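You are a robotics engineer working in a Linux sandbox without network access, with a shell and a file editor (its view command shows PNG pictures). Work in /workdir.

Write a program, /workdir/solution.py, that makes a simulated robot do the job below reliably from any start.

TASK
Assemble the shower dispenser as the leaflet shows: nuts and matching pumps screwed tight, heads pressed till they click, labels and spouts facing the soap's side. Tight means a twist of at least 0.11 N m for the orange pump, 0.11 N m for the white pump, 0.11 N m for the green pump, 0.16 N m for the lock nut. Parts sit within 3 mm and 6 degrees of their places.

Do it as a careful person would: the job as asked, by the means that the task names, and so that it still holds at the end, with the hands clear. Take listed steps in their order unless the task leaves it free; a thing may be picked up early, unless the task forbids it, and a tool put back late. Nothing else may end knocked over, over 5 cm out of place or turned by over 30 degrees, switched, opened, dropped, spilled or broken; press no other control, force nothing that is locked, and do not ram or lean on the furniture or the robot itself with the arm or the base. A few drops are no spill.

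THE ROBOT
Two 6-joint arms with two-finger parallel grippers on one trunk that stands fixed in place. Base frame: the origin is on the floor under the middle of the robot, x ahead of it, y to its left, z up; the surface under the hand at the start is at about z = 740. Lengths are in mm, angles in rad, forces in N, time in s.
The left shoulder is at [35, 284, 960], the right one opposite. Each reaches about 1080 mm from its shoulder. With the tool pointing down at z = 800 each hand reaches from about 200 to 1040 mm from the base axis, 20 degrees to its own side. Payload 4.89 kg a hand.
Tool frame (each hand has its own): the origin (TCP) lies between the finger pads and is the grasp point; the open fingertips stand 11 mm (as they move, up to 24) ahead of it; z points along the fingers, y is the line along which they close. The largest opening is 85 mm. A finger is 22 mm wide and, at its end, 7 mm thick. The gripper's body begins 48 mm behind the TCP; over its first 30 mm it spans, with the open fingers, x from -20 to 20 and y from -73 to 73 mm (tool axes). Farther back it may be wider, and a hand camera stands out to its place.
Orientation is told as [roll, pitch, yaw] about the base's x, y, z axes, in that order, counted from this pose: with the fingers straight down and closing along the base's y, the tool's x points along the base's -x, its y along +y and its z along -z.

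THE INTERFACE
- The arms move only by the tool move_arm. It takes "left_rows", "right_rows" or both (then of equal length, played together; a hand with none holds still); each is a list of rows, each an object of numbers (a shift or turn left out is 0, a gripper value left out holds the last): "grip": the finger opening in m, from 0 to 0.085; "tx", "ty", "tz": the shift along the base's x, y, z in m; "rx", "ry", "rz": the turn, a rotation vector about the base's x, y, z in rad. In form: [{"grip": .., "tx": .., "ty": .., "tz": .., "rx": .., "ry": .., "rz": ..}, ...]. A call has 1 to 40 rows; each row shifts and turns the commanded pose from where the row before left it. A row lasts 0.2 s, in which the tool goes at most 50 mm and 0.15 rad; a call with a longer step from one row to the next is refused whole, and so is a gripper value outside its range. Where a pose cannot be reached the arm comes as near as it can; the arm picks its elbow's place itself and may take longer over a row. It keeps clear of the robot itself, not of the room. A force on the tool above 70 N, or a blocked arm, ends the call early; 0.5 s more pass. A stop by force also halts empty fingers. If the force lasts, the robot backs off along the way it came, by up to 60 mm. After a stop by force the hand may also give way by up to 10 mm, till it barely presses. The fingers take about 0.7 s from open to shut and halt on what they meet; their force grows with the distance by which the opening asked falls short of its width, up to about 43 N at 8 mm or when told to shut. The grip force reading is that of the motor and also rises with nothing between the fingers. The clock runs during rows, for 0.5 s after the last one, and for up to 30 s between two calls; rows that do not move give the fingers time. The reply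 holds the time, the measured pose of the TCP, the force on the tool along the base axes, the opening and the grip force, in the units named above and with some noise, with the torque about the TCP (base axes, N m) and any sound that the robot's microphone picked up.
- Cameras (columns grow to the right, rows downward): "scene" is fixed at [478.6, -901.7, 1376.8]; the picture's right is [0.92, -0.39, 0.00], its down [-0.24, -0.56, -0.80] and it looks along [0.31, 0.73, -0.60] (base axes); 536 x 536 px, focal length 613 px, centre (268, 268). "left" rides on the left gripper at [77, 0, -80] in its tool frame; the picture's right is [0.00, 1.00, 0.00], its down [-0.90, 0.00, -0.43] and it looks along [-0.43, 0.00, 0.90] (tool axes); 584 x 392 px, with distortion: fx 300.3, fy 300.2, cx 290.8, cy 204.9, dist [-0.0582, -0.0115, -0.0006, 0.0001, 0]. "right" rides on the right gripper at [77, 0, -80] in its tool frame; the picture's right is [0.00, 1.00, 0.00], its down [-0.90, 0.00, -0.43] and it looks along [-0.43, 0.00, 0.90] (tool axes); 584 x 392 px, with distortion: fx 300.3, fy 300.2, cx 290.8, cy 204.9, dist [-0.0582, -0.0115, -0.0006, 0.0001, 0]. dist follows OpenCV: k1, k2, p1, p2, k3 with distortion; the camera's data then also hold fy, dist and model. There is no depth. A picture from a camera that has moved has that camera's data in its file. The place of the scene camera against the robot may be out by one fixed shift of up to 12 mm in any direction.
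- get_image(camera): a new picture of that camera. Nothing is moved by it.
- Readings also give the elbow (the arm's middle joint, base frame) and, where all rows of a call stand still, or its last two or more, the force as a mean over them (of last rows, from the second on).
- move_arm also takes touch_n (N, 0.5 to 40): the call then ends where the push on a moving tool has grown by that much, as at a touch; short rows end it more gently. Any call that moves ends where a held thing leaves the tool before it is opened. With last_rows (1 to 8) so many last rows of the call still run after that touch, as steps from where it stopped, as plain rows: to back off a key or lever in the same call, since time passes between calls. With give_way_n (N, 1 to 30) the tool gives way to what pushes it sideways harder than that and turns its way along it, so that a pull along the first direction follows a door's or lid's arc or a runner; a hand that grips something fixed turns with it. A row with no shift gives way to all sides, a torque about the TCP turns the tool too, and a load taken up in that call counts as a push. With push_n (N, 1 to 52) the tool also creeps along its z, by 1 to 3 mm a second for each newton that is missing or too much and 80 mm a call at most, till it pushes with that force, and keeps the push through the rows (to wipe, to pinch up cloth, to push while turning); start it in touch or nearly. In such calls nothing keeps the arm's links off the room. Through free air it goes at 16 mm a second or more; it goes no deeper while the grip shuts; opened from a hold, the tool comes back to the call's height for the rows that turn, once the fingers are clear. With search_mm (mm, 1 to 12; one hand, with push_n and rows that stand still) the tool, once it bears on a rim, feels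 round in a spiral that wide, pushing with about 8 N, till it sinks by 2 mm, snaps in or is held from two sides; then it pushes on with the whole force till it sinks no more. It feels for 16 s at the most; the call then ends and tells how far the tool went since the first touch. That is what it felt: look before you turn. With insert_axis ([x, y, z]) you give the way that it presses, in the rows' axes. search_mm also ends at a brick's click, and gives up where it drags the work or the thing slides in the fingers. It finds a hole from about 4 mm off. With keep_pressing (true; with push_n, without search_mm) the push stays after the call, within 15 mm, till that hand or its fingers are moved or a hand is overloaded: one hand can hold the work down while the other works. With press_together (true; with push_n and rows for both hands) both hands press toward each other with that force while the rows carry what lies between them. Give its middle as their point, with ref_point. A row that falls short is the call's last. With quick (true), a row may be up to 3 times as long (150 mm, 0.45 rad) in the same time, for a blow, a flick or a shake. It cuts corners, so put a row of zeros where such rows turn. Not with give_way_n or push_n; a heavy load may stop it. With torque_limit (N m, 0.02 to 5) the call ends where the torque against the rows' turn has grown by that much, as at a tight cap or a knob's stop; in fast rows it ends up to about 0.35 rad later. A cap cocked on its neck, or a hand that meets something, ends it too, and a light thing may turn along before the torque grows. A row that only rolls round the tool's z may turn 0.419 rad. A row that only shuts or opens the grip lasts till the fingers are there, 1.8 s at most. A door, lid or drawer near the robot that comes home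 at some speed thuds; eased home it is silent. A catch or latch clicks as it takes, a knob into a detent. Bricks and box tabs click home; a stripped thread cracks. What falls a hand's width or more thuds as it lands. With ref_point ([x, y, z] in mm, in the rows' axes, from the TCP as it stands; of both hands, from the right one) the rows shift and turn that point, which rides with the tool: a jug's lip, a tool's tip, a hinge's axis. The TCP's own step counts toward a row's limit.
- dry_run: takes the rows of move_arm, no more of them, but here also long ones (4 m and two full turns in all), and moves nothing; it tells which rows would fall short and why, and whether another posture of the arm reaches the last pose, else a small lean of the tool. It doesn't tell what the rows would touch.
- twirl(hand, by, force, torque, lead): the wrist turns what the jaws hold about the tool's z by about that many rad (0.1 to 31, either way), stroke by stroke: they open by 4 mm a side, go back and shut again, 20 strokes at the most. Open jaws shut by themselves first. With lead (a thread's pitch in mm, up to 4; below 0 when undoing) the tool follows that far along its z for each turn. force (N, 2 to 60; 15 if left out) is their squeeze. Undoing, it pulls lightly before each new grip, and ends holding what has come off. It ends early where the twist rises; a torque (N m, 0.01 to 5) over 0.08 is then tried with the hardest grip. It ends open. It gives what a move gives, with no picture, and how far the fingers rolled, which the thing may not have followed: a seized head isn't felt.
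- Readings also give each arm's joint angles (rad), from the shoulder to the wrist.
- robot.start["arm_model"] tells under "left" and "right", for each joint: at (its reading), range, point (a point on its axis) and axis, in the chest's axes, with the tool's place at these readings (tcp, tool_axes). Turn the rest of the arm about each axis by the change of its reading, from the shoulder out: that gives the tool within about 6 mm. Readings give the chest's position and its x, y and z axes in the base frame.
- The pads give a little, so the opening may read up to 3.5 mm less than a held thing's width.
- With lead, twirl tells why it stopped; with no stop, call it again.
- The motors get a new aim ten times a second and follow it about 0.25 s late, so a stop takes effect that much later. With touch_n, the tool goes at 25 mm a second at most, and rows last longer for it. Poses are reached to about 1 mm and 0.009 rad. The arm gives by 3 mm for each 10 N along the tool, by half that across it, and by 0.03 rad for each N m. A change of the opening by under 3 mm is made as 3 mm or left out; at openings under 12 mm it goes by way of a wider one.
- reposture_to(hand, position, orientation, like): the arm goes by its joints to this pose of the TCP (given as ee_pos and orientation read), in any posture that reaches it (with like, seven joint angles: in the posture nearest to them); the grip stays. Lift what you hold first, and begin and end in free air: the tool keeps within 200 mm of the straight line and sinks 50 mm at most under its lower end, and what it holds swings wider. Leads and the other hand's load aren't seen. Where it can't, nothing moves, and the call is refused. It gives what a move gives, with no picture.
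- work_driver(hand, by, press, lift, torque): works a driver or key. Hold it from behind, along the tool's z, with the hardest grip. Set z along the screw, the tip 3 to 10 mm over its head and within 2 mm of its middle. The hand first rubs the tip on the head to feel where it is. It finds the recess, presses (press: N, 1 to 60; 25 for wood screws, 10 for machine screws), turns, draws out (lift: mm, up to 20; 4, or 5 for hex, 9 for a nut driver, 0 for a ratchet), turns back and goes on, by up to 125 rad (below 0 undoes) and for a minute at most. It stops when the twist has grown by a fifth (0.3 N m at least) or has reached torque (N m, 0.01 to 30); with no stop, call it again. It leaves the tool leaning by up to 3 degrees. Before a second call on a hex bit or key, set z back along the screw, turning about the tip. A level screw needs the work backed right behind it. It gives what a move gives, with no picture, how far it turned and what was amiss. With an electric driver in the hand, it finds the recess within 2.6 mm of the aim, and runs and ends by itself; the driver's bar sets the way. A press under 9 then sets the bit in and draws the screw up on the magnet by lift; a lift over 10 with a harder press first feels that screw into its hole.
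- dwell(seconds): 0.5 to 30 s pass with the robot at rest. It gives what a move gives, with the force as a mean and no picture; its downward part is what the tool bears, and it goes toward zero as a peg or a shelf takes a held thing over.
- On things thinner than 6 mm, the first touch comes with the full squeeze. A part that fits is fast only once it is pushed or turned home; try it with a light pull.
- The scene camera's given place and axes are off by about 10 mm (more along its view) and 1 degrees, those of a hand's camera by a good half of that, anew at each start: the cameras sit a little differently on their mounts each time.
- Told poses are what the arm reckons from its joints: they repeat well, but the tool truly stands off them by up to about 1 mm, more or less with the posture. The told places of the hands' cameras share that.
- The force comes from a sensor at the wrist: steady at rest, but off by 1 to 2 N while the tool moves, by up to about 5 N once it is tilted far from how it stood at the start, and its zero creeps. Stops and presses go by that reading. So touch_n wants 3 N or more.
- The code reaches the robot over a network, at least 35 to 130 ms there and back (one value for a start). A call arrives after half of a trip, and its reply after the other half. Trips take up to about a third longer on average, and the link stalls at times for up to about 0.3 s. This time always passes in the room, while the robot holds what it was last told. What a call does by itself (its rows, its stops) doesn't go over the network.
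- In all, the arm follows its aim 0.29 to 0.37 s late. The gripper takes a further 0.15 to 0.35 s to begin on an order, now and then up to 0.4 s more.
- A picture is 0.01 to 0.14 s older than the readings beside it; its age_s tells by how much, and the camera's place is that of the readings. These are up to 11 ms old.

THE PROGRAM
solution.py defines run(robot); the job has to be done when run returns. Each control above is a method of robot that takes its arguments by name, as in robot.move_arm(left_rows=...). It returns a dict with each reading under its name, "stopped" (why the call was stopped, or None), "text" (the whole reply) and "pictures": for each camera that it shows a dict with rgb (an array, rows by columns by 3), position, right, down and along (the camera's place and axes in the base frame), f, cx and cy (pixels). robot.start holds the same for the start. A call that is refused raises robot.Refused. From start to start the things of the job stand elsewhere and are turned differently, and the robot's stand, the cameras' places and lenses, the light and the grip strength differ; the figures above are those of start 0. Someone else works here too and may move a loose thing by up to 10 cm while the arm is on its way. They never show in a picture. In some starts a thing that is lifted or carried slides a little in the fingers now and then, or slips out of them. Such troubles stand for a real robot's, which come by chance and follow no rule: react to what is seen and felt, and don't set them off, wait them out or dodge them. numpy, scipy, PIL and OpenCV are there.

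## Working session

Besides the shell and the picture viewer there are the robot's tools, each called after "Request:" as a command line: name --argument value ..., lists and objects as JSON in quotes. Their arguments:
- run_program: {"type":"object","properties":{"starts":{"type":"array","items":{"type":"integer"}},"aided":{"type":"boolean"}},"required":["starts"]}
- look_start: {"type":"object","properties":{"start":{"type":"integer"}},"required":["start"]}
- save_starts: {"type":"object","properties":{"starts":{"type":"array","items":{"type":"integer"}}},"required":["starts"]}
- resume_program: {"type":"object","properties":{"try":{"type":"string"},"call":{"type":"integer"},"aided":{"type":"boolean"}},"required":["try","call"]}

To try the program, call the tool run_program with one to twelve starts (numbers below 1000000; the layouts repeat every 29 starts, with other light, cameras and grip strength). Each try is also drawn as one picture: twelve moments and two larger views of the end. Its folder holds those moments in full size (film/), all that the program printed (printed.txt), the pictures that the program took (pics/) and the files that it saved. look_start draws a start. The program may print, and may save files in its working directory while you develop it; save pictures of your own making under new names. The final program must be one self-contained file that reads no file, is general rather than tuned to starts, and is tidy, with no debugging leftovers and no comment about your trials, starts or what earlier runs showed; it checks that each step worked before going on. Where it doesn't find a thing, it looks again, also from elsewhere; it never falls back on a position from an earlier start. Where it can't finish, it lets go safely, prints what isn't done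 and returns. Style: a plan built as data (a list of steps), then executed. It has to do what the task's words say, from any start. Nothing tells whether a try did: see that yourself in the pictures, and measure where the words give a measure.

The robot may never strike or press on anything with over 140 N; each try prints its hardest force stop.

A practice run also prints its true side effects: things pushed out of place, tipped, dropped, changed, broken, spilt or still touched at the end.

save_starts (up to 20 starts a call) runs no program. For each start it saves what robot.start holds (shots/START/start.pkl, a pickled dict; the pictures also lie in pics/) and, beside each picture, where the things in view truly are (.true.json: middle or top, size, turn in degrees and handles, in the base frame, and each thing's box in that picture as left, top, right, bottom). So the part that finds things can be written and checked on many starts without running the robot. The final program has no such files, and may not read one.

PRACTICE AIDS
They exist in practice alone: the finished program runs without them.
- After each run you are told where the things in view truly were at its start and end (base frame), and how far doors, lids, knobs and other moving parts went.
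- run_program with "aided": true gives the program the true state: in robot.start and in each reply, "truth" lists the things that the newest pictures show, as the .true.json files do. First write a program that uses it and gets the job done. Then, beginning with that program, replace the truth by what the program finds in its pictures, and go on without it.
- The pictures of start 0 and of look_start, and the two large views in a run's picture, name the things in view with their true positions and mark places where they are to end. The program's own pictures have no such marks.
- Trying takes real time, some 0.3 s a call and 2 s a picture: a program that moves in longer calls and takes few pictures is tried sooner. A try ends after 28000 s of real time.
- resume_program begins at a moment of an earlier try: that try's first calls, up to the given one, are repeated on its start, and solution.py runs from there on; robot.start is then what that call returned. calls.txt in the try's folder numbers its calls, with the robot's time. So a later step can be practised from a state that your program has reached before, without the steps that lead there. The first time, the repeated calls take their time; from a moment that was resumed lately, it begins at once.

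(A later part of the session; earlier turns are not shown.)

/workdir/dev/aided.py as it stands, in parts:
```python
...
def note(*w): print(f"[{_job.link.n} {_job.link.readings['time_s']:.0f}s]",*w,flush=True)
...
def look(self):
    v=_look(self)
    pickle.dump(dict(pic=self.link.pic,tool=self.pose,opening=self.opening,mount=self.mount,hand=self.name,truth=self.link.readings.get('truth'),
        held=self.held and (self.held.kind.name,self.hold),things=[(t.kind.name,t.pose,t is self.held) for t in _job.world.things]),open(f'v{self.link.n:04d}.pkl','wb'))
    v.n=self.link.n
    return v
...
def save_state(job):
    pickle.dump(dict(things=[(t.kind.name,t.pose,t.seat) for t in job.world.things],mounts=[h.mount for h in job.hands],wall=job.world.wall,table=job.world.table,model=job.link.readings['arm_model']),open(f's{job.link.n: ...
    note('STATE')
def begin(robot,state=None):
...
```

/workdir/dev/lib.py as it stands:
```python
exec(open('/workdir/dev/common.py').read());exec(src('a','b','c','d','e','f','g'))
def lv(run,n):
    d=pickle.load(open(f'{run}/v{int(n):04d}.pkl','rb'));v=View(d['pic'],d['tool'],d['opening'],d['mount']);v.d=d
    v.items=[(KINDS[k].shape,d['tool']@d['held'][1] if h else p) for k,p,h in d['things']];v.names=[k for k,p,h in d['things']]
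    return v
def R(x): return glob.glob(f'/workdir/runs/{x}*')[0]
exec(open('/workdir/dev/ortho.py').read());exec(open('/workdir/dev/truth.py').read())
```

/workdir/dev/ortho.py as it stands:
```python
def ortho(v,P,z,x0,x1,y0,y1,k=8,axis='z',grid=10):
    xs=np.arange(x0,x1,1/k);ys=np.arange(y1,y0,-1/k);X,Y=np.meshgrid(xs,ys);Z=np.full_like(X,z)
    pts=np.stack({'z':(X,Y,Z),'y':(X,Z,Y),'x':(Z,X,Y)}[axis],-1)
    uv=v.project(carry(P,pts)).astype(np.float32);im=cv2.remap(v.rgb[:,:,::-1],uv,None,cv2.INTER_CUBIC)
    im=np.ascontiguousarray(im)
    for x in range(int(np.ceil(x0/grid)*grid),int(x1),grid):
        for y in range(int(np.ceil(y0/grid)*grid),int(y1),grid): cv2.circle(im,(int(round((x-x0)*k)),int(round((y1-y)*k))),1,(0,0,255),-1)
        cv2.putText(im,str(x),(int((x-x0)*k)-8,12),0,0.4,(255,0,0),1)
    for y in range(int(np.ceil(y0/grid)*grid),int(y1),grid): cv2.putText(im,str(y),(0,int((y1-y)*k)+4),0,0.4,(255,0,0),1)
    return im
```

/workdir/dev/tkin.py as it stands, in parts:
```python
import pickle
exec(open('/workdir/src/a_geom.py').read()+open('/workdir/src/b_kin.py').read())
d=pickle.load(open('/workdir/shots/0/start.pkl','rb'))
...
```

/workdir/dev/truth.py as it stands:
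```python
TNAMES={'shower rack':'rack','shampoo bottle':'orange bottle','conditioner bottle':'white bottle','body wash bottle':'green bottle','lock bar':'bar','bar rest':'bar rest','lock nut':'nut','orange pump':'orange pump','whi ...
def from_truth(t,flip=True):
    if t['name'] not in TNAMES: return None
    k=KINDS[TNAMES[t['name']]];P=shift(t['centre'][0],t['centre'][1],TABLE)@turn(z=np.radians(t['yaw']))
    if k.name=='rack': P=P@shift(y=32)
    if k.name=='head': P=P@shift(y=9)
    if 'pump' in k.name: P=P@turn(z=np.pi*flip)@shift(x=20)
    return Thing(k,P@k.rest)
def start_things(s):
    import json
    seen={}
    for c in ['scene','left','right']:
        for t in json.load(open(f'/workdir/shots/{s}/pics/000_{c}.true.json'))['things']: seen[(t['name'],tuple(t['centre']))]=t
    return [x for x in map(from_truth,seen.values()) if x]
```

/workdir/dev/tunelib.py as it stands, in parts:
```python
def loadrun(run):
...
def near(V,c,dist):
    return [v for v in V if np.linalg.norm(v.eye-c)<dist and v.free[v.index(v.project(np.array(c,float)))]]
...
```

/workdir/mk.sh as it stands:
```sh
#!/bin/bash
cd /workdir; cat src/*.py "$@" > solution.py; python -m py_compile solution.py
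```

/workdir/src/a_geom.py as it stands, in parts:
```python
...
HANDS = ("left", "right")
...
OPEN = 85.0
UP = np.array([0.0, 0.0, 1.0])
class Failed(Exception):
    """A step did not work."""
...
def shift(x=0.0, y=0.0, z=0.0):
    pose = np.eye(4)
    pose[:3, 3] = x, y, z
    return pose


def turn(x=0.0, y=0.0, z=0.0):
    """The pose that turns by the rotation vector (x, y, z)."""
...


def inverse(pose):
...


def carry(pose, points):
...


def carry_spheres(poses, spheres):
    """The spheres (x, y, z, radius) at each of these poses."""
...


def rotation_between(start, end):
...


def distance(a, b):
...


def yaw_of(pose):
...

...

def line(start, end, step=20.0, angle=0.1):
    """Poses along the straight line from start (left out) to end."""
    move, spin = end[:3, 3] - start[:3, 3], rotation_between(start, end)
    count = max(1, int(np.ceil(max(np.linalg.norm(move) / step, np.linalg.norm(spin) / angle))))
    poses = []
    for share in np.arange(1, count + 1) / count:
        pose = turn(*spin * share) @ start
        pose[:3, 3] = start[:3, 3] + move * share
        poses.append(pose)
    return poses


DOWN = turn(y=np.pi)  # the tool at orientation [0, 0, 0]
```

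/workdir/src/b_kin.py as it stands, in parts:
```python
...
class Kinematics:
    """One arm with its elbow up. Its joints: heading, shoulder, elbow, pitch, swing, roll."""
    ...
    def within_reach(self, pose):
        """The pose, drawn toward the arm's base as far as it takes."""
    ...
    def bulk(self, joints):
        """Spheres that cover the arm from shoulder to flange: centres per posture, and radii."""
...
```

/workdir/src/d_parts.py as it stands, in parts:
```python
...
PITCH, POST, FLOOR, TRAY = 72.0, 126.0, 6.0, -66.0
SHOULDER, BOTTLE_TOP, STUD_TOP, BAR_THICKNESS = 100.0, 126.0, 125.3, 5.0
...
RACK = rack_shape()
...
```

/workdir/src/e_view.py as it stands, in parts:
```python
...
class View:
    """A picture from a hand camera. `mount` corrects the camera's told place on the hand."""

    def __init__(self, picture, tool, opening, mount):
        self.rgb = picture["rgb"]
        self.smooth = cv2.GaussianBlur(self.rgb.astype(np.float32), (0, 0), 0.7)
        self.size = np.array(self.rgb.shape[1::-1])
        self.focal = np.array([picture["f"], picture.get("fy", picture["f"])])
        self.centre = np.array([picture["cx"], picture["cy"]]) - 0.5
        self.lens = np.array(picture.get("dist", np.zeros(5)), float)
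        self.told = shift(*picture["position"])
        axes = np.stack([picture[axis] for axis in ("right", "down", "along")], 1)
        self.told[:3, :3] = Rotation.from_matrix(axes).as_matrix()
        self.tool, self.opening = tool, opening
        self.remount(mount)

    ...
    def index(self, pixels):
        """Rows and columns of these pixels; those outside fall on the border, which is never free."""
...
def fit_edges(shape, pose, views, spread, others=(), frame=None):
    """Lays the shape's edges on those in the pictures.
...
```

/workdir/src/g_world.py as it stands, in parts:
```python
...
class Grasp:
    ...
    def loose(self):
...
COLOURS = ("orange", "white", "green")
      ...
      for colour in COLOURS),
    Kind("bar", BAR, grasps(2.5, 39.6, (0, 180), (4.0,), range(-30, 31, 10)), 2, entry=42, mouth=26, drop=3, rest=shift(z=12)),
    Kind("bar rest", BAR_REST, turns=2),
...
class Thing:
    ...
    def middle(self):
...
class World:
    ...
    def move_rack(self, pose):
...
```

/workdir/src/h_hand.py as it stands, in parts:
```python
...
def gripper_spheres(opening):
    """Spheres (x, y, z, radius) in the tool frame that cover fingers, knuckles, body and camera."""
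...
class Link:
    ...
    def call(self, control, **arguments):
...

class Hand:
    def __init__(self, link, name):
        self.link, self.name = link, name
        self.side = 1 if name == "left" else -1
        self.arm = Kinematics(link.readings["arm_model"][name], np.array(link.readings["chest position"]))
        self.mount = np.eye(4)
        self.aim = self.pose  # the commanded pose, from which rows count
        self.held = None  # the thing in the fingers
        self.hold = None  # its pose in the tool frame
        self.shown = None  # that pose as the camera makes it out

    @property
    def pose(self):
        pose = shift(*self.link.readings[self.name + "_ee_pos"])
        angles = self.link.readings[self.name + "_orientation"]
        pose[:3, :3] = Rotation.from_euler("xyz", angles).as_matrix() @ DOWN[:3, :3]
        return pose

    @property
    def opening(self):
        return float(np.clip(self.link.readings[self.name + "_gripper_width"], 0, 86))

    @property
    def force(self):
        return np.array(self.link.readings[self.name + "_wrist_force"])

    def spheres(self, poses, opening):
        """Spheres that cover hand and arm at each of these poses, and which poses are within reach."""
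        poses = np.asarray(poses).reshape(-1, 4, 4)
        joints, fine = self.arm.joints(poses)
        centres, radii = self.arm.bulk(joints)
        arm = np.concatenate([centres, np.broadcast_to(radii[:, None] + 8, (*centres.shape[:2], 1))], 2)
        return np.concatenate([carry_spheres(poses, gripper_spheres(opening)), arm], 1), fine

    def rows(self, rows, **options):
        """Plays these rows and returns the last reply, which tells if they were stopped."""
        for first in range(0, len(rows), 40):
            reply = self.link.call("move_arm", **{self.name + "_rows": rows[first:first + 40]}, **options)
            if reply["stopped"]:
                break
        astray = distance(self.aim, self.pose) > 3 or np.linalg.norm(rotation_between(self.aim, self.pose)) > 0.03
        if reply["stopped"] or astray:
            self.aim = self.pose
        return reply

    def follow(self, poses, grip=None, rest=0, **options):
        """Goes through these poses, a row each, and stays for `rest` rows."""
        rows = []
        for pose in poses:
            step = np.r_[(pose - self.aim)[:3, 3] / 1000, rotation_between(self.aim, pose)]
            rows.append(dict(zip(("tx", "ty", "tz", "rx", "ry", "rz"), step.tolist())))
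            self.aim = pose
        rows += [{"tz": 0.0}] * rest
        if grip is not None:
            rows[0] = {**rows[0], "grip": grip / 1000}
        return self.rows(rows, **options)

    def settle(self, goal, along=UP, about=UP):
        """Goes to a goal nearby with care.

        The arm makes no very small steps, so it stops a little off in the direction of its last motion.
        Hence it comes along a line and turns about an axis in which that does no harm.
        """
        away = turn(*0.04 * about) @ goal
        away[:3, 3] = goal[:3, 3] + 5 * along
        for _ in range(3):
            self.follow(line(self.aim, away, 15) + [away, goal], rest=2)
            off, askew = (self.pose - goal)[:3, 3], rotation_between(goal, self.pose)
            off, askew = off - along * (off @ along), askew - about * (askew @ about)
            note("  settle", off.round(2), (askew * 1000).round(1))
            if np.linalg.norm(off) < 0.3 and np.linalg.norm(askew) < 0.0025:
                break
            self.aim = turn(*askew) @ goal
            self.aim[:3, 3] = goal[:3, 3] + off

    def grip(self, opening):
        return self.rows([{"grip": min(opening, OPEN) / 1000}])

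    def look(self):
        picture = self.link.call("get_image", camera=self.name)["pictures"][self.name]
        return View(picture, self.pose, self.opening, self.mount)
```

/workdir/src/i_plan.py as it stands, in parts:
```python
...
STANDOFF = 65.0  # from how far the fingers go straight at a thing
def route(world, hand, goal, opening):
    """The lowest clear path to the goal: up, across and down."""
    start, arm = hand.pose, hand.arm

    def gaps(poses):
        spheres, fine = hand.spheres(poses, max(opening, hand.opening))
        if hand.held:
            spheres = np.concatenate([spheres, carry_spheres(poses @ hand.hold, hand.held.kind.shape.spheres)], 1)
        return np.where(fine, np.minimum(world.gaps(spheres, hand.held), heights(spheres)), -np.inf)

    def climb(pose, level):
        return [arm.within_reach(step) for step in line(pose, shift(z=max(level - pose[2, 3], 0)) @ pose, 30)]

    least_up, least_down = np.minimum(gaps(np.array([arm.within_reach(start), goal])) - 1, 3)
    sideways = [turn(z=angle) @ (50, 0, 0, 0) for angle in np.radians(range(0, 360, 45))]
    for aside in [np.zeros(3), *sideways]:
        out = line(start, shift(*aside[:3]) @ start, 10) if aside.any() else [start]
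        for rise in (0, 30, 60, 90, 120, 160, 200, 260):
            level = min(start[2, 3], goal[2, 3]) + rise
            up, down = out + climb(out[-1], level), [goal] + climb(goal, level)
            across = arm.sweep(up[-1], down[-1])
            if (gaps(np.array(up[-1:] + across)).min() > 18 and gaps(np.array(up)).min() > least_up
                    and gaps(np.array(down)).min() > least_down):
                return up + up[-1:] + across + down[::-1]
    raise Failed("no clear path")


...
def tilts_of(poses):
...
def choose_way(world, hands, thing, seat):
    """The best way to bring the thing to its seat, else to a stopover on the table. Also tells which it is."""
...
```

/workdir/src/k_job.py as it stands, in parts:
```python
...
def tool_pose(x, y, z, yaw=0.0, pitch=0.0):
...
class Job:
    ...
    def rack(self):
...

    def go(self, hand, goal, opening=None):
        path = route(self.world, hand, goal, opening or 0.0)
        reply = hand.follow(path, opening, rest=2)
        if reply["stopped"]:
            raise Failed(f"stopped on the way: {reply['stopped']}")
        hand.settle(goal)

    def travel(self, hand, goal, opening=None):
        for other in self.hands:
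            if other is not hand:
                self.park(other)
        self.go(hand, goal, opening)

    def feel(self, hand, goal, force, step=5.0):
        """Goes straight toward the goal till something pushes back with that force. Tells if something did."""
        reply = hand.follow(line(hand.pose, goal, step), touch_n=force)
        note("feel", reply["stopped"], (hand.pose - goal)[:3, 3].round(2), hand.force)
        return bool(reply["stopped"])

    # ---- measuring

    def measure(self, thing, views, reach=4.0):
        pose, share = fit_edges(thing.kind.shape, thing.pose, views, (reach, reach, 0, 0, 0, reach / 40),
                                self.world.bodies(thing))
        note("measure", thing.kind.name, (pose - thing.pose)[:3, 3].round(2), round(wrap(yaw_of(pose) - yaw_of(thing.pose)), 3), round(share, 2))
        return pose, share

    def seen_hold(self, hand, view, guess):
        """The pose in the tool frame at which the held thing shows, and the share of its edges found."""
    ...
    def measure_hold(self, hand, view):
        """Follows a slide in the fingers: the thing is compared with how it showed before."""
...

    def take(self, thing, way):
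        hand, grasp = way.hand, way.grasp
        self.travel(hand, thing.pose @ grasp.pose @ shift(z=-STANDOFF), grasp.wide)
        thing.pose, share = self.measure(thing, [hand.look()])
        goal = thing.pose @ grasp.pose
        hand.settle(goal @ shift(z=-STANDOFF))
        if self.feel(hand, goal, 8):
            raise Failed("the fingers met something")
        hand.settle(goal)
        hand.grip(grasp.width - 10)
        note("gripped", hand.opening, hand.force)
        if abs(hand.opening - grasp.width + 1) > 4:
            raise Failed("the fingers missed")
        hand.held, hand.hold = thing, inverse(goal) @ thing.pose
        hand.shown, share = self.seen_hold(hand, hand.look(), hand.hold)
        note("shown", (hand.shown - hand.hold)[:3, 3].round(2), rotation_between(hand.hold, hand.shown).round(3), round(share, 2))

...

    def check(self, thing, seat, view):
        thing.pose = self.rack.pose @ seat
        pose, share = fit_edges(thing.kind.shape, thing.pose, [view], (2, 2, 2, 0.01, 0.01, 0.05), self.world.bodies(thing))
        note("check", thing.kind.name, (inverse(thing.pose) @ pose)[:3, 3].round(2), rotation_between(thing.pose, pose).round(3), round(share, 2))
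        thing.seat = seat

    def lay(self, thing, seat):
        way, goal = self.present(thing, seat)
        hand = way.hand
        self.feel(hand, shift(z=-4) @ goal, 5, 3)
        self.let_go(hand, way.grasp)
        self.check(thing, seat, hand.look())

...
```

View /workdir/pics/m.png

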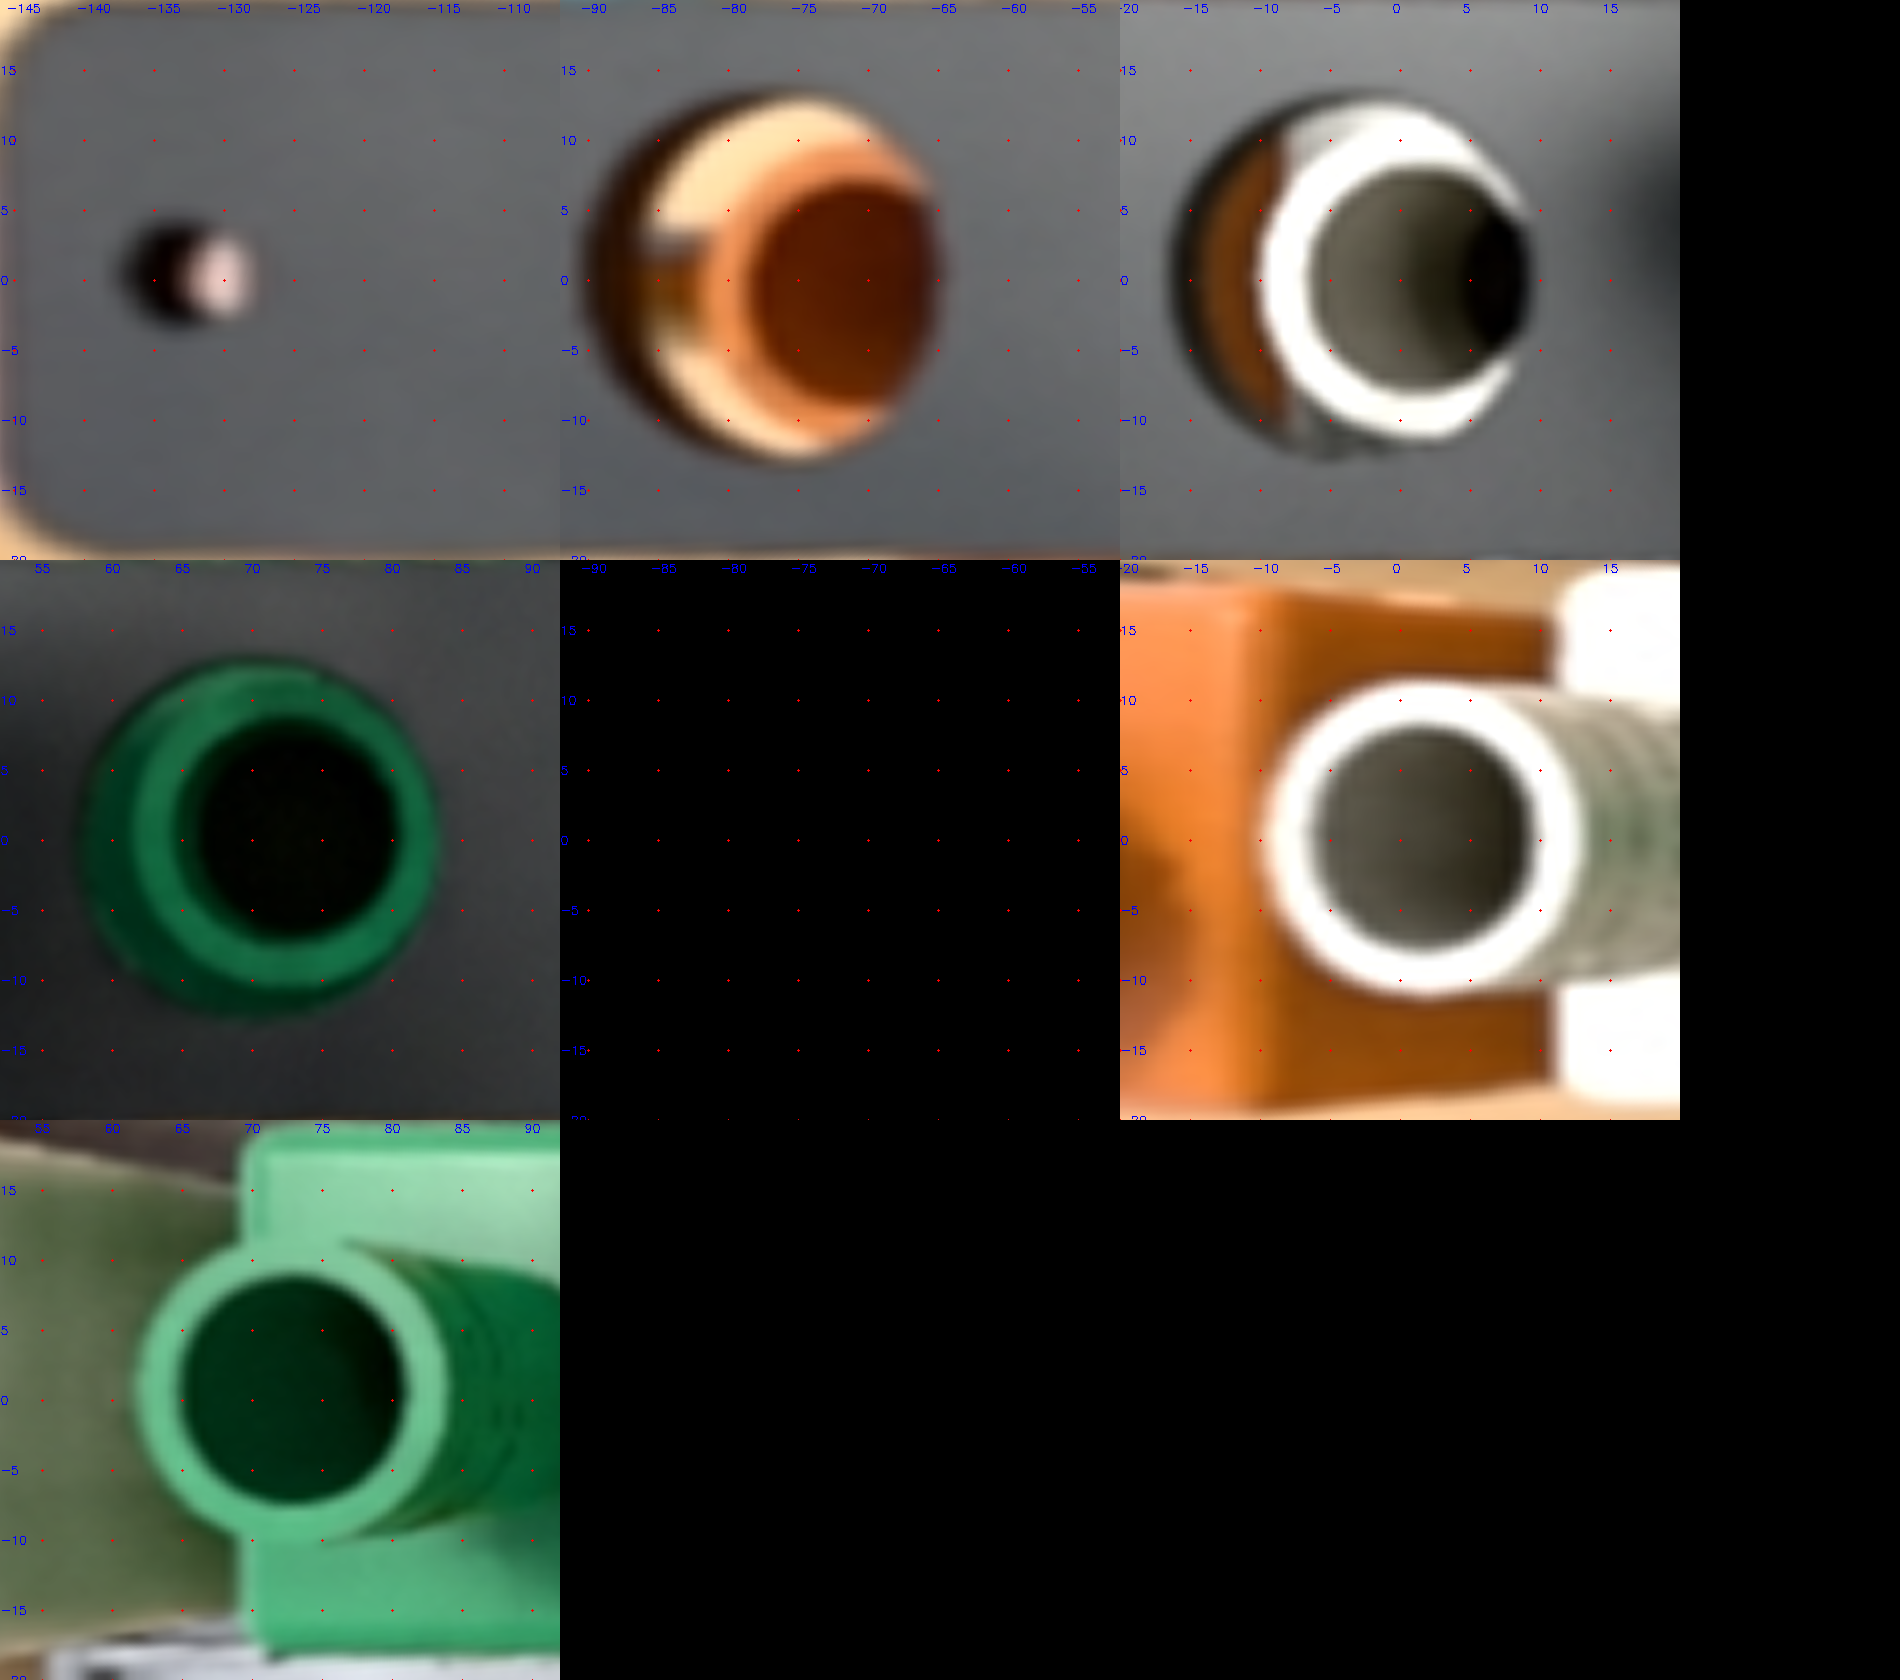

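```bash
cd /workdir && export OMP_NUM_THREADS=1 OPENBLAS_NUM_THREADS=1 && cat > /tmp/t.py <<'E'
exec(open('/workdir/dev/lib.py').read());exec(open('/workdir/dev/tunelib.py').read())
np.set_printoptions(suppress=True,linewidth=150)
run=R('010');P0=shift(813.2,-101.3,740)@turn(z=np.radians(-82.45));VV=[]
for n in (43,52,57,66,80,85,94,108,113,122,141,150,169):
    v=lv(run,n);others=[it for it,k in zip(v.items,v.names) if k!='rack']
    p,sh=fit_edges(RACK,P0,[v],(2,2,2,0,0,0.02),others);q,sh2=fit_edges(RACK,P0,[v],(2,2,0,0,0,0.02),others)
    print(n,carry(inverse(P0),v.eye).round(0),(inverse(P0)@p)[:3,3].round(2),round(yaw_of(inverse(P0)@p)*1000,1),round(sh,2),(inverse(P0)@q)[:3,3].round(2),round(sh2,2))
for s in (29,30,31,36):
    V,things=loadrun(f'/workdir/runs/007_start{s}')
    things=things.values() if isinstance(things,dict) else things
    T=[t for t in map(from_truth,things) if t]
    for h in HANDS:
        for t in T:
            if t.kind.name in('rack','bar','holder','dish'):
                vs=near([v for v in V if v.hand==h],t.pose[:3,3],450)
                if len(vs)<3: continue
                p,sh=fit_edges(t.kind.shape,t.pose,vs,(2,2,2,0,0,0.02));print(s,h,t.kind.name,len(vs),(p-t.pose)[:3,3].round(2),round(sh,2))
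E
python /tmp/t.py
```

```text
43 [ 465. -213.  244.] [0. 0. 0.] 0.0 0.0 [0. 0. 0.] 0.0
52 [ 466. -213.  180.] [0. 0. 0.] 0.0 0.0 [0. 0. 0.] 0.0
57 [  7.  -1. 260.] [-0.28 -0.17  0.34] -1.3 0.92 [-0.26 -0.16  0.  ] 0.92
66 [  6.  -0. 251.] [-0.41 -0.17  0.29] -0.1 0.91 [-0.42 -0.16  0.  ] 0.91
80 [ 418. -106.  179.] [0. 0. 0.] 0.0 0.0 [0. 0. 0.] 0.0
85 [ 78.  -1. 260.] [-0.45  0.16 -0.08] -1.8 0.88 [-0.43  0.16  0.  ] 0.88
94 [ 78.  -1. 250.] [-0.52 -0.04 -0.18] -1.2 0.89 [-0.5  -0.06  0.  ] 0.88
108 [ 295. -136.  179.] [ 0.36 -0.02  0.94] -0.8 0.99 [-0.71  0.52  0.  ] 0.97
113 [150.  -0. 260.] [-0.08  0.22  0.26] -2.4 0.9 [-0.15  0.2   0.  ] 0.9
122 [152.   0. 249.] [-0.31  0.21  0.17] -0.1 0.87 [-0.35  0.24  0.  ] 0.87
141 [ 78.  44. 275.] [-0.53  0.06 -0.35] 0.5 0.85 [-0.45  0.21  0.  ] 0.87
150 [ 77.  -1. 300.] [-0.67  0.22 -0.32] -0.0 0.93 [-0.58  0.21  0.  ] 0.92
169 [ 86. -67. 249.] [0.36 0.4  0.11] 0.4 0.88 [0.34 0.42 0.  ] 0.89
29 left rack 5 [ 0.2   0.08 -0.41] 0.88
29 left bar 13 [ 0.91 -0.16 -0.65] 0.98
29 left dish 9 [-0.02 -0.32 -0.4 ] 0.8
29 right rack 4 [ 0.15 -0.12 -0.61] 0.86
29 right bar 3 [ 0.88 -0.24 -1.13] 0.98
29 right holder 14 [ 0.3   0.64 -0.88] 0.65
30 left rack 4 [1.58 0.01 0.88] 0.82
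30 left bar 11 [ 1.3  -0.23 -0.22] 0.93
30 left dish 11 [ 1.47 -0.54  0.6 ] 0.68
30 right rack 9 [ 0.15 -0.81  0.12] 0.86
30 right bar 4 [ 0.06 -1.22 -0.73] 0.94
30 right holder 11 [ 0.37 -1.   -0.5 ] 0.56
31 left rack 7 [-0.24 -1.11  1.08] 0.9
31 left bar 11 [-0.04 -1.72  0.25] 0.97
31 left dish 13 [-0.65 -1.76  0.5 ] 0.84
31 right rack 7 [0.52 0.21 0.12] 0.78
31 right holder 14 [ 0.56  0.   -0.12] 0.66
36 left rack 3 [0.36 0.49 0.55] 0.85
36 left bar 12 [ 0.76 -0.44  0.08] 0.91
36 left dish 8 [ 0.29 -0.64  0.54] 0.69
36 right rack 8 [0.87 1.13 1.31] 0.88
36 right bar 3 [0.8  0.06 1.09] 0.93
36 right holder 16 [ 0.63  0.48 -0.04] 0.67
```

```bash
cd /workdir && cat > dev/x3.py <<'E'
def short(r,h): return ' | '.join(l for l in r['text'].splitlines() if not l.startswith(('left_joint','right_joint','chest','left_elbow','right_elbow',('left' if h.name=='right' else 'right')+'_')))
def run(robot):
    job=begin(robot,'/workdir/runs/010_start0/s0122.pkl');job.link.n=147;h=job.hands[1]
    note(h.pose[:3,3])
    r=h.rows([{'tz':0.0}]*3,push_n=10,search_mm=4);note(short(r,h));h.look()
    r=h.rows([{'tz':0.0}]*3,push_n=10,search_mm=4);note(short(r,h));h.look()
E
./mk.sh dev/truth.py dev/aided.py dev/x3.py
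```

```text
(no output)
```

Request:
resume_program --try "010_start0" --call 147 --aided true

```text
start 0: the program ran to its end; ended at 246 s after 4 calls; force stops 0; side effects: shower bottle1 is still touched; shower bar is still touched; picture: runs/013_start0/film.png
truly, at the start (base frame, mm): shower rack middle [781.0, -106.0, 803.0], turned -82.0 degrees; shampoo bottle middle [741.0, -596.0, 803.0], turned 176.0 degrees; conditioner bottle middle [841.0, -534.0, 803.0], turned 175.0 degrees; body wash bottle middle [792.0, -391.0, 803.0], turned -164.0 degrees; lock bar middle [662.0, 96.0, 754.0], turned -87.0 degrees; teal soap dish middle [856.0, 133.0, 748.0], turned -107.0 degrees; pink soap middle [766.0, 180.0, 751.0], turned -94.0 degrees; orange pump middle [790.0, -467.0, 754.0], turned 179.0 degrees; pump head middle [776.0, 275.0, 750.0], turned 79.0 degrees; white pump middle [889.0, -370.0, 754.0], turned -144.0 degrees; pump head middle [957.0, 153.0, 750.0], turned -133.0 degrees; green pump middle [639.0, -104.0, 754.0], turned 138.0 degrees; pump head middle [960.0, -83.0, 750.0], turned -150.0 degrees; lock nut middle [641.0, -273.0, 747.0], turned 53.0 degrees; lock nut middle [608.0, 12.0, 747.0], turned 89.0 degrees; pump holder middle [711.0, -403.0, 777.0], turned -90.0 degrees
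truly, at the end (base frame, mm): shower rack middle [781.0, -106.0, 803.0], turned -82.0 degrees; shampoo bottle middle [803.0, -31.0, 809.0], turned -83.0 degrees; conditioner bottle middle [813.0, -103.0, 809.0], turned -82.0 degrees; body wash bottle middle [823.0, -174.0, 809.0], turned -82.0 degrees; lock bar middle [813.0, -103.0, 850.0], turned -83.0 degrees; teal soap dish middle [856.0, 133.0, 748.0], turned -107.0 degrees; pink soap middle [766.0, 180.0, 751.0], turned -94.0 degrees; orange pump middle [790.0, -467.0, 754.0], turned 179.0 degrees; pump head middle [776.0, 275.0, 750.0], turned 79.0 degrees; white pump middle [889.0, -370.0, 754.0], turned -144.0 degrees; pump head middle [957.0, 153.0, 750.0], turned -133.0 degrees; green pump middle [639.0, -104.0, 754.0], turned 138.0 degrees; pump head middle [960.0, -83.0, 750.0], turned -150.0 degrees; lock nut middle [641.0, -273.0, 747.0], turned 53.0 degrees; lock nut middle [608.0, 12.0, 747.0], turned 89.0 degrees; bar rest middle [662.0, 96.0, 746.0], turned -87.0 degrees
[147 232s] [ 813.2 -100.3  893.4]
[148 241s] time_s: 241.0 | right_ee_pos: [812.2, -104.3, 887.0] | right_orientation: [-0.005, 0.005, 1.702] | right_wrist_force: [0.5, -0.4, 0.9] | right_mean force: [-0.22, -0.54, 6.3] | right_moment: [0.08, 0.01, 0.01] | right_gripper_width: 40.0 | right_gripper_force: 40.9 | right joints allow a turn about the tool's z of: [4.538, -1.571] | the right tool went since the first touch: [-1.0, -4.0, -6.6] | stopped in row 3 (right hand): it sank and bears again, or is held from two sides; the commanded pose is now the measured one
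[150 246s] time_s: 245.9 | right_ee_pos: [813.2, -102.8, 868.3] | right_orientation: [0.0, 0.0, 1.702] | right_wrist_force: [-0.5, -0.6, 1.4] | right_mean force: [-0.25, -0.08, 4.69] | right_moment: [0.11, 0.05, 0.02] | right_gripper_width: 40.0 | right_gripper_force: 41.2 | right joints allow a turn about the tool's z of: [4.538, -1.571] | the right tool went since the first touch: [1.1, 1.5, -18.3] | stopped in row 3 (right hand): it sank and bears again, or is held from two sides; the commanded pose is now the measured one
```

```bash
cd /workdir && python - <<'E'
import re
s=open('src/h_hand.py').read()
a=s.index('class Hand:')
s=s[:a]+'''class Hand:
    def __init__(self, link, name):
        self.link, self.name = link, name
        self.side = 1 if name == "left" else -1
        self.arm = Kinematics(link.readings["arm_model"][name], np.array(link.readings["chest position"]))
        self.mount = np.eye(4)  # the error of the camera's told place on the hand
        self.offset = np.zeros(3)  # the error of the hand's told place
        self.aim = self.pose  # the commanded pose, from which rows count
        self.held = None  # the thing in the fingers
        self.hold = None  # its pose in the tool frame
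        self.shown = None  # that pose as the camera makes it out

    @property
    def pose(self):
        pose = shift(*self.link.readings[self.name + "_ee_pos"] + self.offset)
        angles = self.link.readings[self.name + "_orientation"]
        pose[:3, :3] = Rotation.from_euler("xyz", angles).as_matrix() @ DOWN[:3, :3]
        return pose

    @property
    def opening(self):
        return float(np.clip(self.link.readings[self.name + "_gripper_width"], 0, 86))

    @property
    def force(self):
        return np.array(self.link.readings[self.name + "_wrist_force"])

    def spheres(self, poses, opening):
        """Spheres that cover hand and arm at each of these poses, and which poses are within reach."""
        poses = np.asarray(poses).reshape(-1, 4, 4)
        joints, fine = self.arm.joints(poses)
        centres, radii = self.arm.bulk(joints)
        arm = np.concatenate([centres, np.broadcast_to(radii[:, None] + 8, (*centres.shape[:2], 1))], 2)
        return np.concatenate([carry_spheres(poses, gripper_spheres(opening)), arm], 1), fine

    def rows(self, rows, **options):
        """Plays these rows and returns the last reply, which tells if they were stopped."""
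        for first in range(0, len(rows), 40):
            reply = self.link.call("move_arm", **{self.name + "_rows": rows[first:first + 40]}, **options)
            if reply["stopped"]:
                break
        astray = distance(self.aim, self.pose) > 3 or np.linalg.norm(rotation_between(self.aim, self.pose)) > 0.03
        if reply["stopped"] or astray:
            self.aim = self.pose
        return reply

    def follow(self, poses, grip=None, rest=2, **options):
        """Goes through these poses, a row each, and stays for `rest` rows."""
        rows = []
        for pose in poses:
            step = np.r_[(pose - self.aim)[:3, 3] / 1000, rotation_between(self.aim, pose)]
            rows.append(dict(zip(("tx", "ty", "tz", "rx", "ry", "rz"), step.tolist())))
            self.aim = pose
        rows += [{"tz": 0.0}] * rest
        if grip is not None:
            rows[0] = {**rows[0], "grip": grip / 1000}
        return self.rows(rows, **options)

    def move(self, poses, grip=None):
        """Goes through these poses in free air."""
        reply = self.follow(poses, grip)
        if reply["stopped"]:
            raise Failed(f"stopped on the way: {reply['stopped']}")
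        self.aim = between(self.aim, self.pose, 0.3)

    def feel(self, goal, force, step=5.0):
        """Goes straight toward the goal till something pushes back with that force. Tells if something did."""
        start = self.aim
        reply = self.follow(line(start, goal, step), rest=0, touch_n=force)
        if reply["stopped"] and "row's line" in reply["stopped"]:
            way = (goal - start)[:3, 3]
            self.aim = between(start, goal, (self.pose - start)[:3, 3] @ way / (way @ way))
        note("feel", reply["stopped"] and reply["stopped"][:60], (self.pose - goal)[:3, 3].round(2), self.force)
        return bool(reply["stopped"])

    def search(self, force, width):
        """Feels round for an opening below the held thing and presses it in."""
        reply = self.rows([{"tz": 0.0}] * 3, push_n=force, search_mm=width, insert_axis=[0, 0, -1])
        note("search", reply["text"][reply["text"].find("since the first"):], self.force)
        self.aim = self.pose

    def twirl(self, **arguments):
        reply = self.link.call("twirl", hand=self.name, **arguments)
        self.aim = self.pose
        return reply

    def grip(self, opening):
        return self.rows([{"grip": min(opening, OPEN) / 1000}])

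    def look(self):
        picture = self.link.call("get_image", camera=self.name)["pictures"][self.name]
        return View(picture, self.pose, self.opening, self.mount, self.offset)
'''
open('src/h_hand.py','w').write(s)
s=open('src/a_geom.py').read()
a=s.index('def line(');b=s.index('DOWN =')
s=s[:a]+'''def between(start, end, share):
    pose = turn(*rotation_between(start, end) * share) @ start
    pose[:3, 3] = start[:3, 3] + (end - start)[:3, 3] * share
    return pose


def line(start, end, step=20.0, angle=0.1):
    """Poses along the straight line from start (left out) to end."""
    count = int(max(distance(start, end) / step, np.linalg.norm(rotation_between(start, end)) / angle)) + 1
    return [between(start, end, number / count) for number in range(1, count + 1)]


'''+s[b:]
open('src/a_geom.py','w').write(s)
s=open('src/e_view.py').read()
s=s.replace('def __init__(self, picture, tool, opening, mount):','def __init__(self, picture, tool, opening, mount, offset=0.0):').replace('shift(*picture["position"])','shift(*np.array(picture["position"]) + offset)')
open('src/e_view.py','w').write(s)
s=open('src/i_plan.py').read()
s=s.replace('start, arm = hand.pose, hand.arm','start, arm = hand.aim, hand.arm')
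open('src/i_plan.py','w').write(s)

s=open('src/k_job.py').read()
a=s.index('    def go(self');b=s.index('    def travel(')
s=s[:a]+'''    def go(self, hand, goal, opening=None):
        hand.move(route(self.world, hand, goal, opening or 0.0), opening)

'''+s[b:]
a=s.index('    def feel(self');b=s.index('    # ---- measuring')
s=s[:a]+s[b:]
a=s.index('    def take(self');b=s.index('    def check(')
s=s[:a]+'''    def look_down(self, hand, point, near, opening=None):
        """A view from straight above the point, with the hand turned as in the pose `near`, if it gets there."""
        try:
            self.travel(hand, tool_pose(*point, yaw_of(near @ DOWN)) @ shift(x=-77, z=-80), opening)
        except Failed:
            return []
        return [hand.look()]

    def take(self, thing, hand, grasp):
        top = thing.middle + UP * (thing.kind.shape.high[2] - thing.kind.shape.middle[2]) * thing.pose[2, 2]
        views = self.look_down(hand, top, thing.pose @ grasp.pose, grasp.wide)
        self.travel(hand, thing.pose @ grasp.pose @ shift(z=-STANDOFF), grasp.wide)
        thing.pose, share = self.measure(thing, views + [hand.look()])
        goal = thing.pose @ grasp.pose
        hand.move(line(hand.aim, goal @ shift(z=-STANDOFF / 2)))
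        if hand.feel(goal, 8):
            raise Failed("the fingers met something")
        hand.grip(grasp.width - 10)
        note("gripped", hand.opening, hand.force, (inverse(goal) @ hand.pose)[:3, 3].round(2))
        if abs(hand.opening - grasp.width + 1) > 4:
            raise Failed("the fingers missed")
        off = inverse(goal) @ hand.pose
        hand.held = thing
        hand.hold = inverse(grasp.pose @ shift(x=off[0, 3], z=off[2, 3]) @ turn(y=off[0, 2]))
        hand.shown, share = self.seen_hold(hand, hand.look(), hand.hold)
        note("shown", (hand.shown - hand.hold)[:3, 3].round(2), rotation_between(hand.hold, hand.shown).round(3), round(share, 2))

    def let_go(self, hand, grasp):
        if hand.held:
            hand.held.pose = hand.pose @ hand.hold
        hand.held = None
        hand.grip(grasp.loose)
        hand.move(line(hand.aim, hand.aim @ shift(z=-STANDOFF), 15))

    def fetch(self, thing, seat):
        """Takes the thing so that it can be seated, by way of a stopover if need be."""
        for _ in range(3):
            way, direct = choose_way(self.world, self.hands, thing, self.rack.pose @ seat)
            note("way", thing.kind.name, way.hand.name, direct, tilts_of(thing.pose @ way.grasp.pose).round(2), tilts_of(way.goal @ way.grasp.pose).round(2))
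            self.take(thing, way.hand, way.grasp)
            if direct:
                return way
            hand = way.hand
            self.travel(hand, shift(z=25) @ way.goal @ inverse(hand.hold))
            self.measure_hold(hand, hand.look())
            hand.feel(shift(z=-3) @ way.goal @ inverse(hand.hold), 4)
            self.let_go(hand, way.grasp)
            thing.pose = way.goal
        raise Failed("could not take it")

    def present(self, thing, seat):
        """Brings the thing over its seat. Returns the way and the tool's pose with the thing seated."""
        way = self.fetch(thing, seat)
        hand, seat = way.hand, inverse(self.rack.pose) @ way.goal
        above = shift(z=thing.kind.entry)
        aside = shift(*way.goal[:3, 1] * 45 + UP * 25) if thing.kind.name == "bar" else shift()
        self.travel(hand, hand.arm.within_reach(aside @ above @ way.goal @ inverse(hand.hold)))
        view = hand.look()
        self.measure_hold(hand, view)
        self.world.move_rack(self.measure(self.rack, [view], 2.0)[0])
        goal = self.rack.pose @ seat @ inverse(hand.hold)
        hand.move(line(hand.aim, above @ goal, 10))
        return way, goal

    def lower(self, hand, goal, within):
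        """Lowers the held thing till it is this near the goal, feeling for the opening where it bears on a rim."""
        for _ in range(5):
            hand.feel(shift(z=goal[2, 3] - 3 - hand.aim[2, 3]) @ hand.aim, 4, 3)
            if hand.pose[2, 3] - goal[2, 3] < within:
                return
            hand.search(8, 3)
        raise Failed("it did not go in")

'''+s[b:]
s=s.replace('''        self.feel(hand, shift(z=-4) @ goal, 5, 3)
''','''        self.lower(hand, goal, 2.5)
''')
open('src/k_job.py','w').write(s)
s=open('dev/aided.py').read()
s=s.replace("mount=self.mount,hand","mount=self.mount,offset=self.offset,hand")
open('dev/aided.py','w').write(s)
for f in('dev/lib.py','dev/show.py'):
    s=open(f).read();s=s.replace("d['mount'])","d['mount'],d.get('offset',0.0))");open(f,'w').write(s)
s=open('src/g_world.py').read().replace('rest=shift(z=12)','rest=shift(z=11.5)');open('src/g_world.py','w').write(s)
E
cat > dev/x1.py <<'E'
def run(robot):
    job=begin(robot,'/workdir/runs/008_start0/s0034.pkl')
    job.world.move_rack(shift(813.2,-101.3,740)@turn(z=np.radians(-82.45)))
    job.loose('bar').pose[2,3]=751.5
    for c,x in zip(COLOURS,(-72,0,72)):
        job.lay(job.loose(c+' bottle'),shift(x=x,z=FLOOR));save_state(job)
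    job.lay(job.loose('bar'),shift(z=FLOOR+SHOULDER));save_state(job)
    t=job.loose('nut');seat=shift(x=126,z=111)
    way,goal=job.present(t,seat);h=way.hand
    h.feel(shift(z=-2)@goal,4,2);h.look()
    h.search(8,2);note('z',(h.pose-goal)[:3,3]);h.look()
    for i in range(4):
        r=h.twirl(by=20,force=15,torque=0.2,lead=1.0)
        note('z',(h.pose-goal)[:3,3]);h.look()
        if r['stopped']: break
    job.let_go(h,way.grasp);job.check(t,seat,h.look());save_state(job)
E
./mk.sh dev/truth.py dev/aided.py dev/x1.py
```

```text
(no output)
```

Request:
resume_program --try "008_start0" --call 34 --aided true

```text
start 0: the program ran to its end; ended at 390 s after 85 calls; force stops 0; side effects: none; picture: runs/014_start0/film.png
truly, at the start (base frame, mm): shower rack middle [781.0, -106.0, 803.0], turned -82.0 degrees; shampoo bottle middle [741.0, -596.0, 803.0], turned 176.0 degrees; conditioner bottle middle [841.0, -534.0, 803.0], turned 175.0 degrees; body wash bottle middle [792.0, -391.0, 803.0], turned -164.0 degrees; lock bar middle [662.0, 96.0, 754.0], turned -87.0 degrees; teal soap dish middle [856.0, 133.0, 748.0], turned -107.0 degrees; pink soap middle [766.0, 180.0, 751.0], turned -94.0 degrees; orange pump middle [790.0, -467.0, 754.0], turned 179.0 degrees; pump head middle [776.0, 275.0, 750.0], turned 79.0 degrees; white pump middle [889.0, -370.0, 754.0], turned -144.0 degrees; pump head middle [957.0, 153.0, 750.0], turned -133.0 degrees; green pump middle [639.0, -104.0, 754.0], turned 138.0 degrees; pump head middle [960.0, -83.0, 750.0], turned -150.0 degrees; lock nut middle [641.0, -273.0, 747.0], turned 53.0 degrees; lock nut middle [608.0, 12.0, 747.0], turned 89.0 degrees; pump holder middle [711.0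, -403.0, 777.0], turned -90.0 degrees
truly, at the end (base frame, mm): shower rack middle [781.0, -106.0, 803.0], turned -82.0 degrees; shampoo bottle middle [804.0, -30.0, 809.0], turned -83.0 degrees; conditioner bottle middle [813.0, -101.0, 809.0], turned -83.0 degrees; body wash bottle middle [823.0, -173.0, 809.0], turned -83.0 degrees; lock bar middle [813.0, -102.0, 849.0], turned -83.0 degrees; teal soap dish middle [856.0, 133.0, 748.0], turned -107.0 degrees; pink soap middle [766.0, 180.0, 751.0], turned -94.0 degrees; orange pump middle [790.0, -467.0, 754.0], turned 179.0 degrees; pump head middle [776.0, 275.0, 750.0], turned 79.0 degrees; white pump middle [889.0, -370.0, 754.0], turned -144.0 degrees; pump head middle [957.0, 153.0, 750.0], turned -133.0 degrees; green pump middle [639.0, -104.0, 754.0], turned 138.0 degrees; pump head middle [960.0, -83.0, 750.0], turned -150.0 degrees; lock nut middle [829.0, -227.0, 858.0], turned 30.0 degrees; lock nut middle [608.0, 12.0, 747.0], turned 89.0 degrees; pump holder middle [711.0, -403.0, 777.0], turned -90.0 degrees
-0.001  0.001] 0.86 0.52
[90 171s] measure rack [-0.5   0.04  0.  ] 0.002 0.84
[92 177s] feel stopped in row 15 (right hand): the force on the tool change [ 0.32 -0.3   5.1 ] [-0.3 -0.8  0.9]
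[95 180s] check bar [ 0.48 -0.06 -0.42] [-0.002 -0.    -0.001] 0.83
[95 180s] STATE
[95 180s] way nut right True 0.0 0.0
[99 190s] measure nut [-0.27 -0.28  0.  ] 0.005 1.0
[101 193s] feel None [ 0.27  0.1  -0.56] [ 0.3 -0.5  0.4]
[102 195s] gripped 23.2 [ 0.2 -0.9  0.5] [-0.26  0.13  0.46]
[103 195s] shown [0.1  0.03 0.33] [-0.     0.015  0.   ] 0.96
[105 199s] hold nut [0.28 0.1  0.35] [0.    0.005 0.   ] 0.98 0.53
[105 199s] measure rack [ 0.78 -0.79  0.  ] 0.001 0.92
[107 204s] feel stopped in row 14 (right hand): the force on the tool change [ 0.13 -0.37  8.2 ] [-0.2 -1.2  1. ]
[109 222s] search since the first touch: [0.0, 0.0, -0.3]
chest position: [-0.2, 0.2, 959.8]
chest axes: [[1.0, 0.0, 0.0001], [0.0, 1.0, -0.0001], [-0.0001, 0.0001, 1.0]] [ 3.1 -0.1  6.4]
[109 222s] z [ 0.12766871 -0.36582164  5.9       ]
[111 287s] twirl {'hand': 'right', 'by': 20, 'force': 15, 'torque': 0.2, 'lead': 1.0} 
    time_s: 286.8 | right_ee_pos: [829.6, -226.3, 880.9] | right_orientation: [0.0, 0.007, -2.477] | right_wrist_force: [-0.6, -0.4, -0.3] | right_mean force: [-0.47, -0.32, -0.58] | right_moment: [0.04, -0.08, 0.0] | right_gripper_width: 34.4 | right_gripper_force: 0.0 | fingers rolled: 17.802 | strokes: 7
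[111 287s] z [-0.97233129  0.33417836  3.7       ]
[113 349s] twirl {'hand': 'right', 'by': 20, 'force': 15, 'torque': 0.2, 'lead': 1.0} 
    time_s: 349.2 | right_ee_pos: [829.3, -226.0, 878.9] | right_orientation: [0.014, -0.005, -2.468] | right_wrist_force: [0.5, -0.7, -0.6] | right_mean force: [0.51, -0.71, -0.7] | right_moment: [0.09, 0.09, 0.02] | right_gripper_width: 34.4 | right_gripper_force: 0.1 | fingers rolled: 15.708 | strokes: 6
[113 349s] z [-1.27233129  0.63417836  1.7       ]
[115 386s] twirl {'hand': 'right', 'by': 20, 'force': 15, 'torque': 0.2, 'lead': 1.0} 
    time_s: 386.1 | right_ee_pos: [829.2, -226.2, 877.7] | right_orientation: [-0.011, -0.014, 0.159] | right_wrist_force: [0.2, -0.5, -0.1] | right_mean force: [0.24, -0.5, -0.1] | right_moment: [0.06, 0.03, 0.02] | right_gripper_width: 34.4 | right_gripper_force: 0.2 | fingers rolled: 4.608 | strokes: 4 | stopped: the twist at the wrist rose to the torque asked for
[115 386s] z [-1.37233129  0.43417836  0.5       ]
[119 390s] check nut [-0.23 -0.56  0.06] [-0. -0.  0.] 0.92
[119 390s] STATE
```

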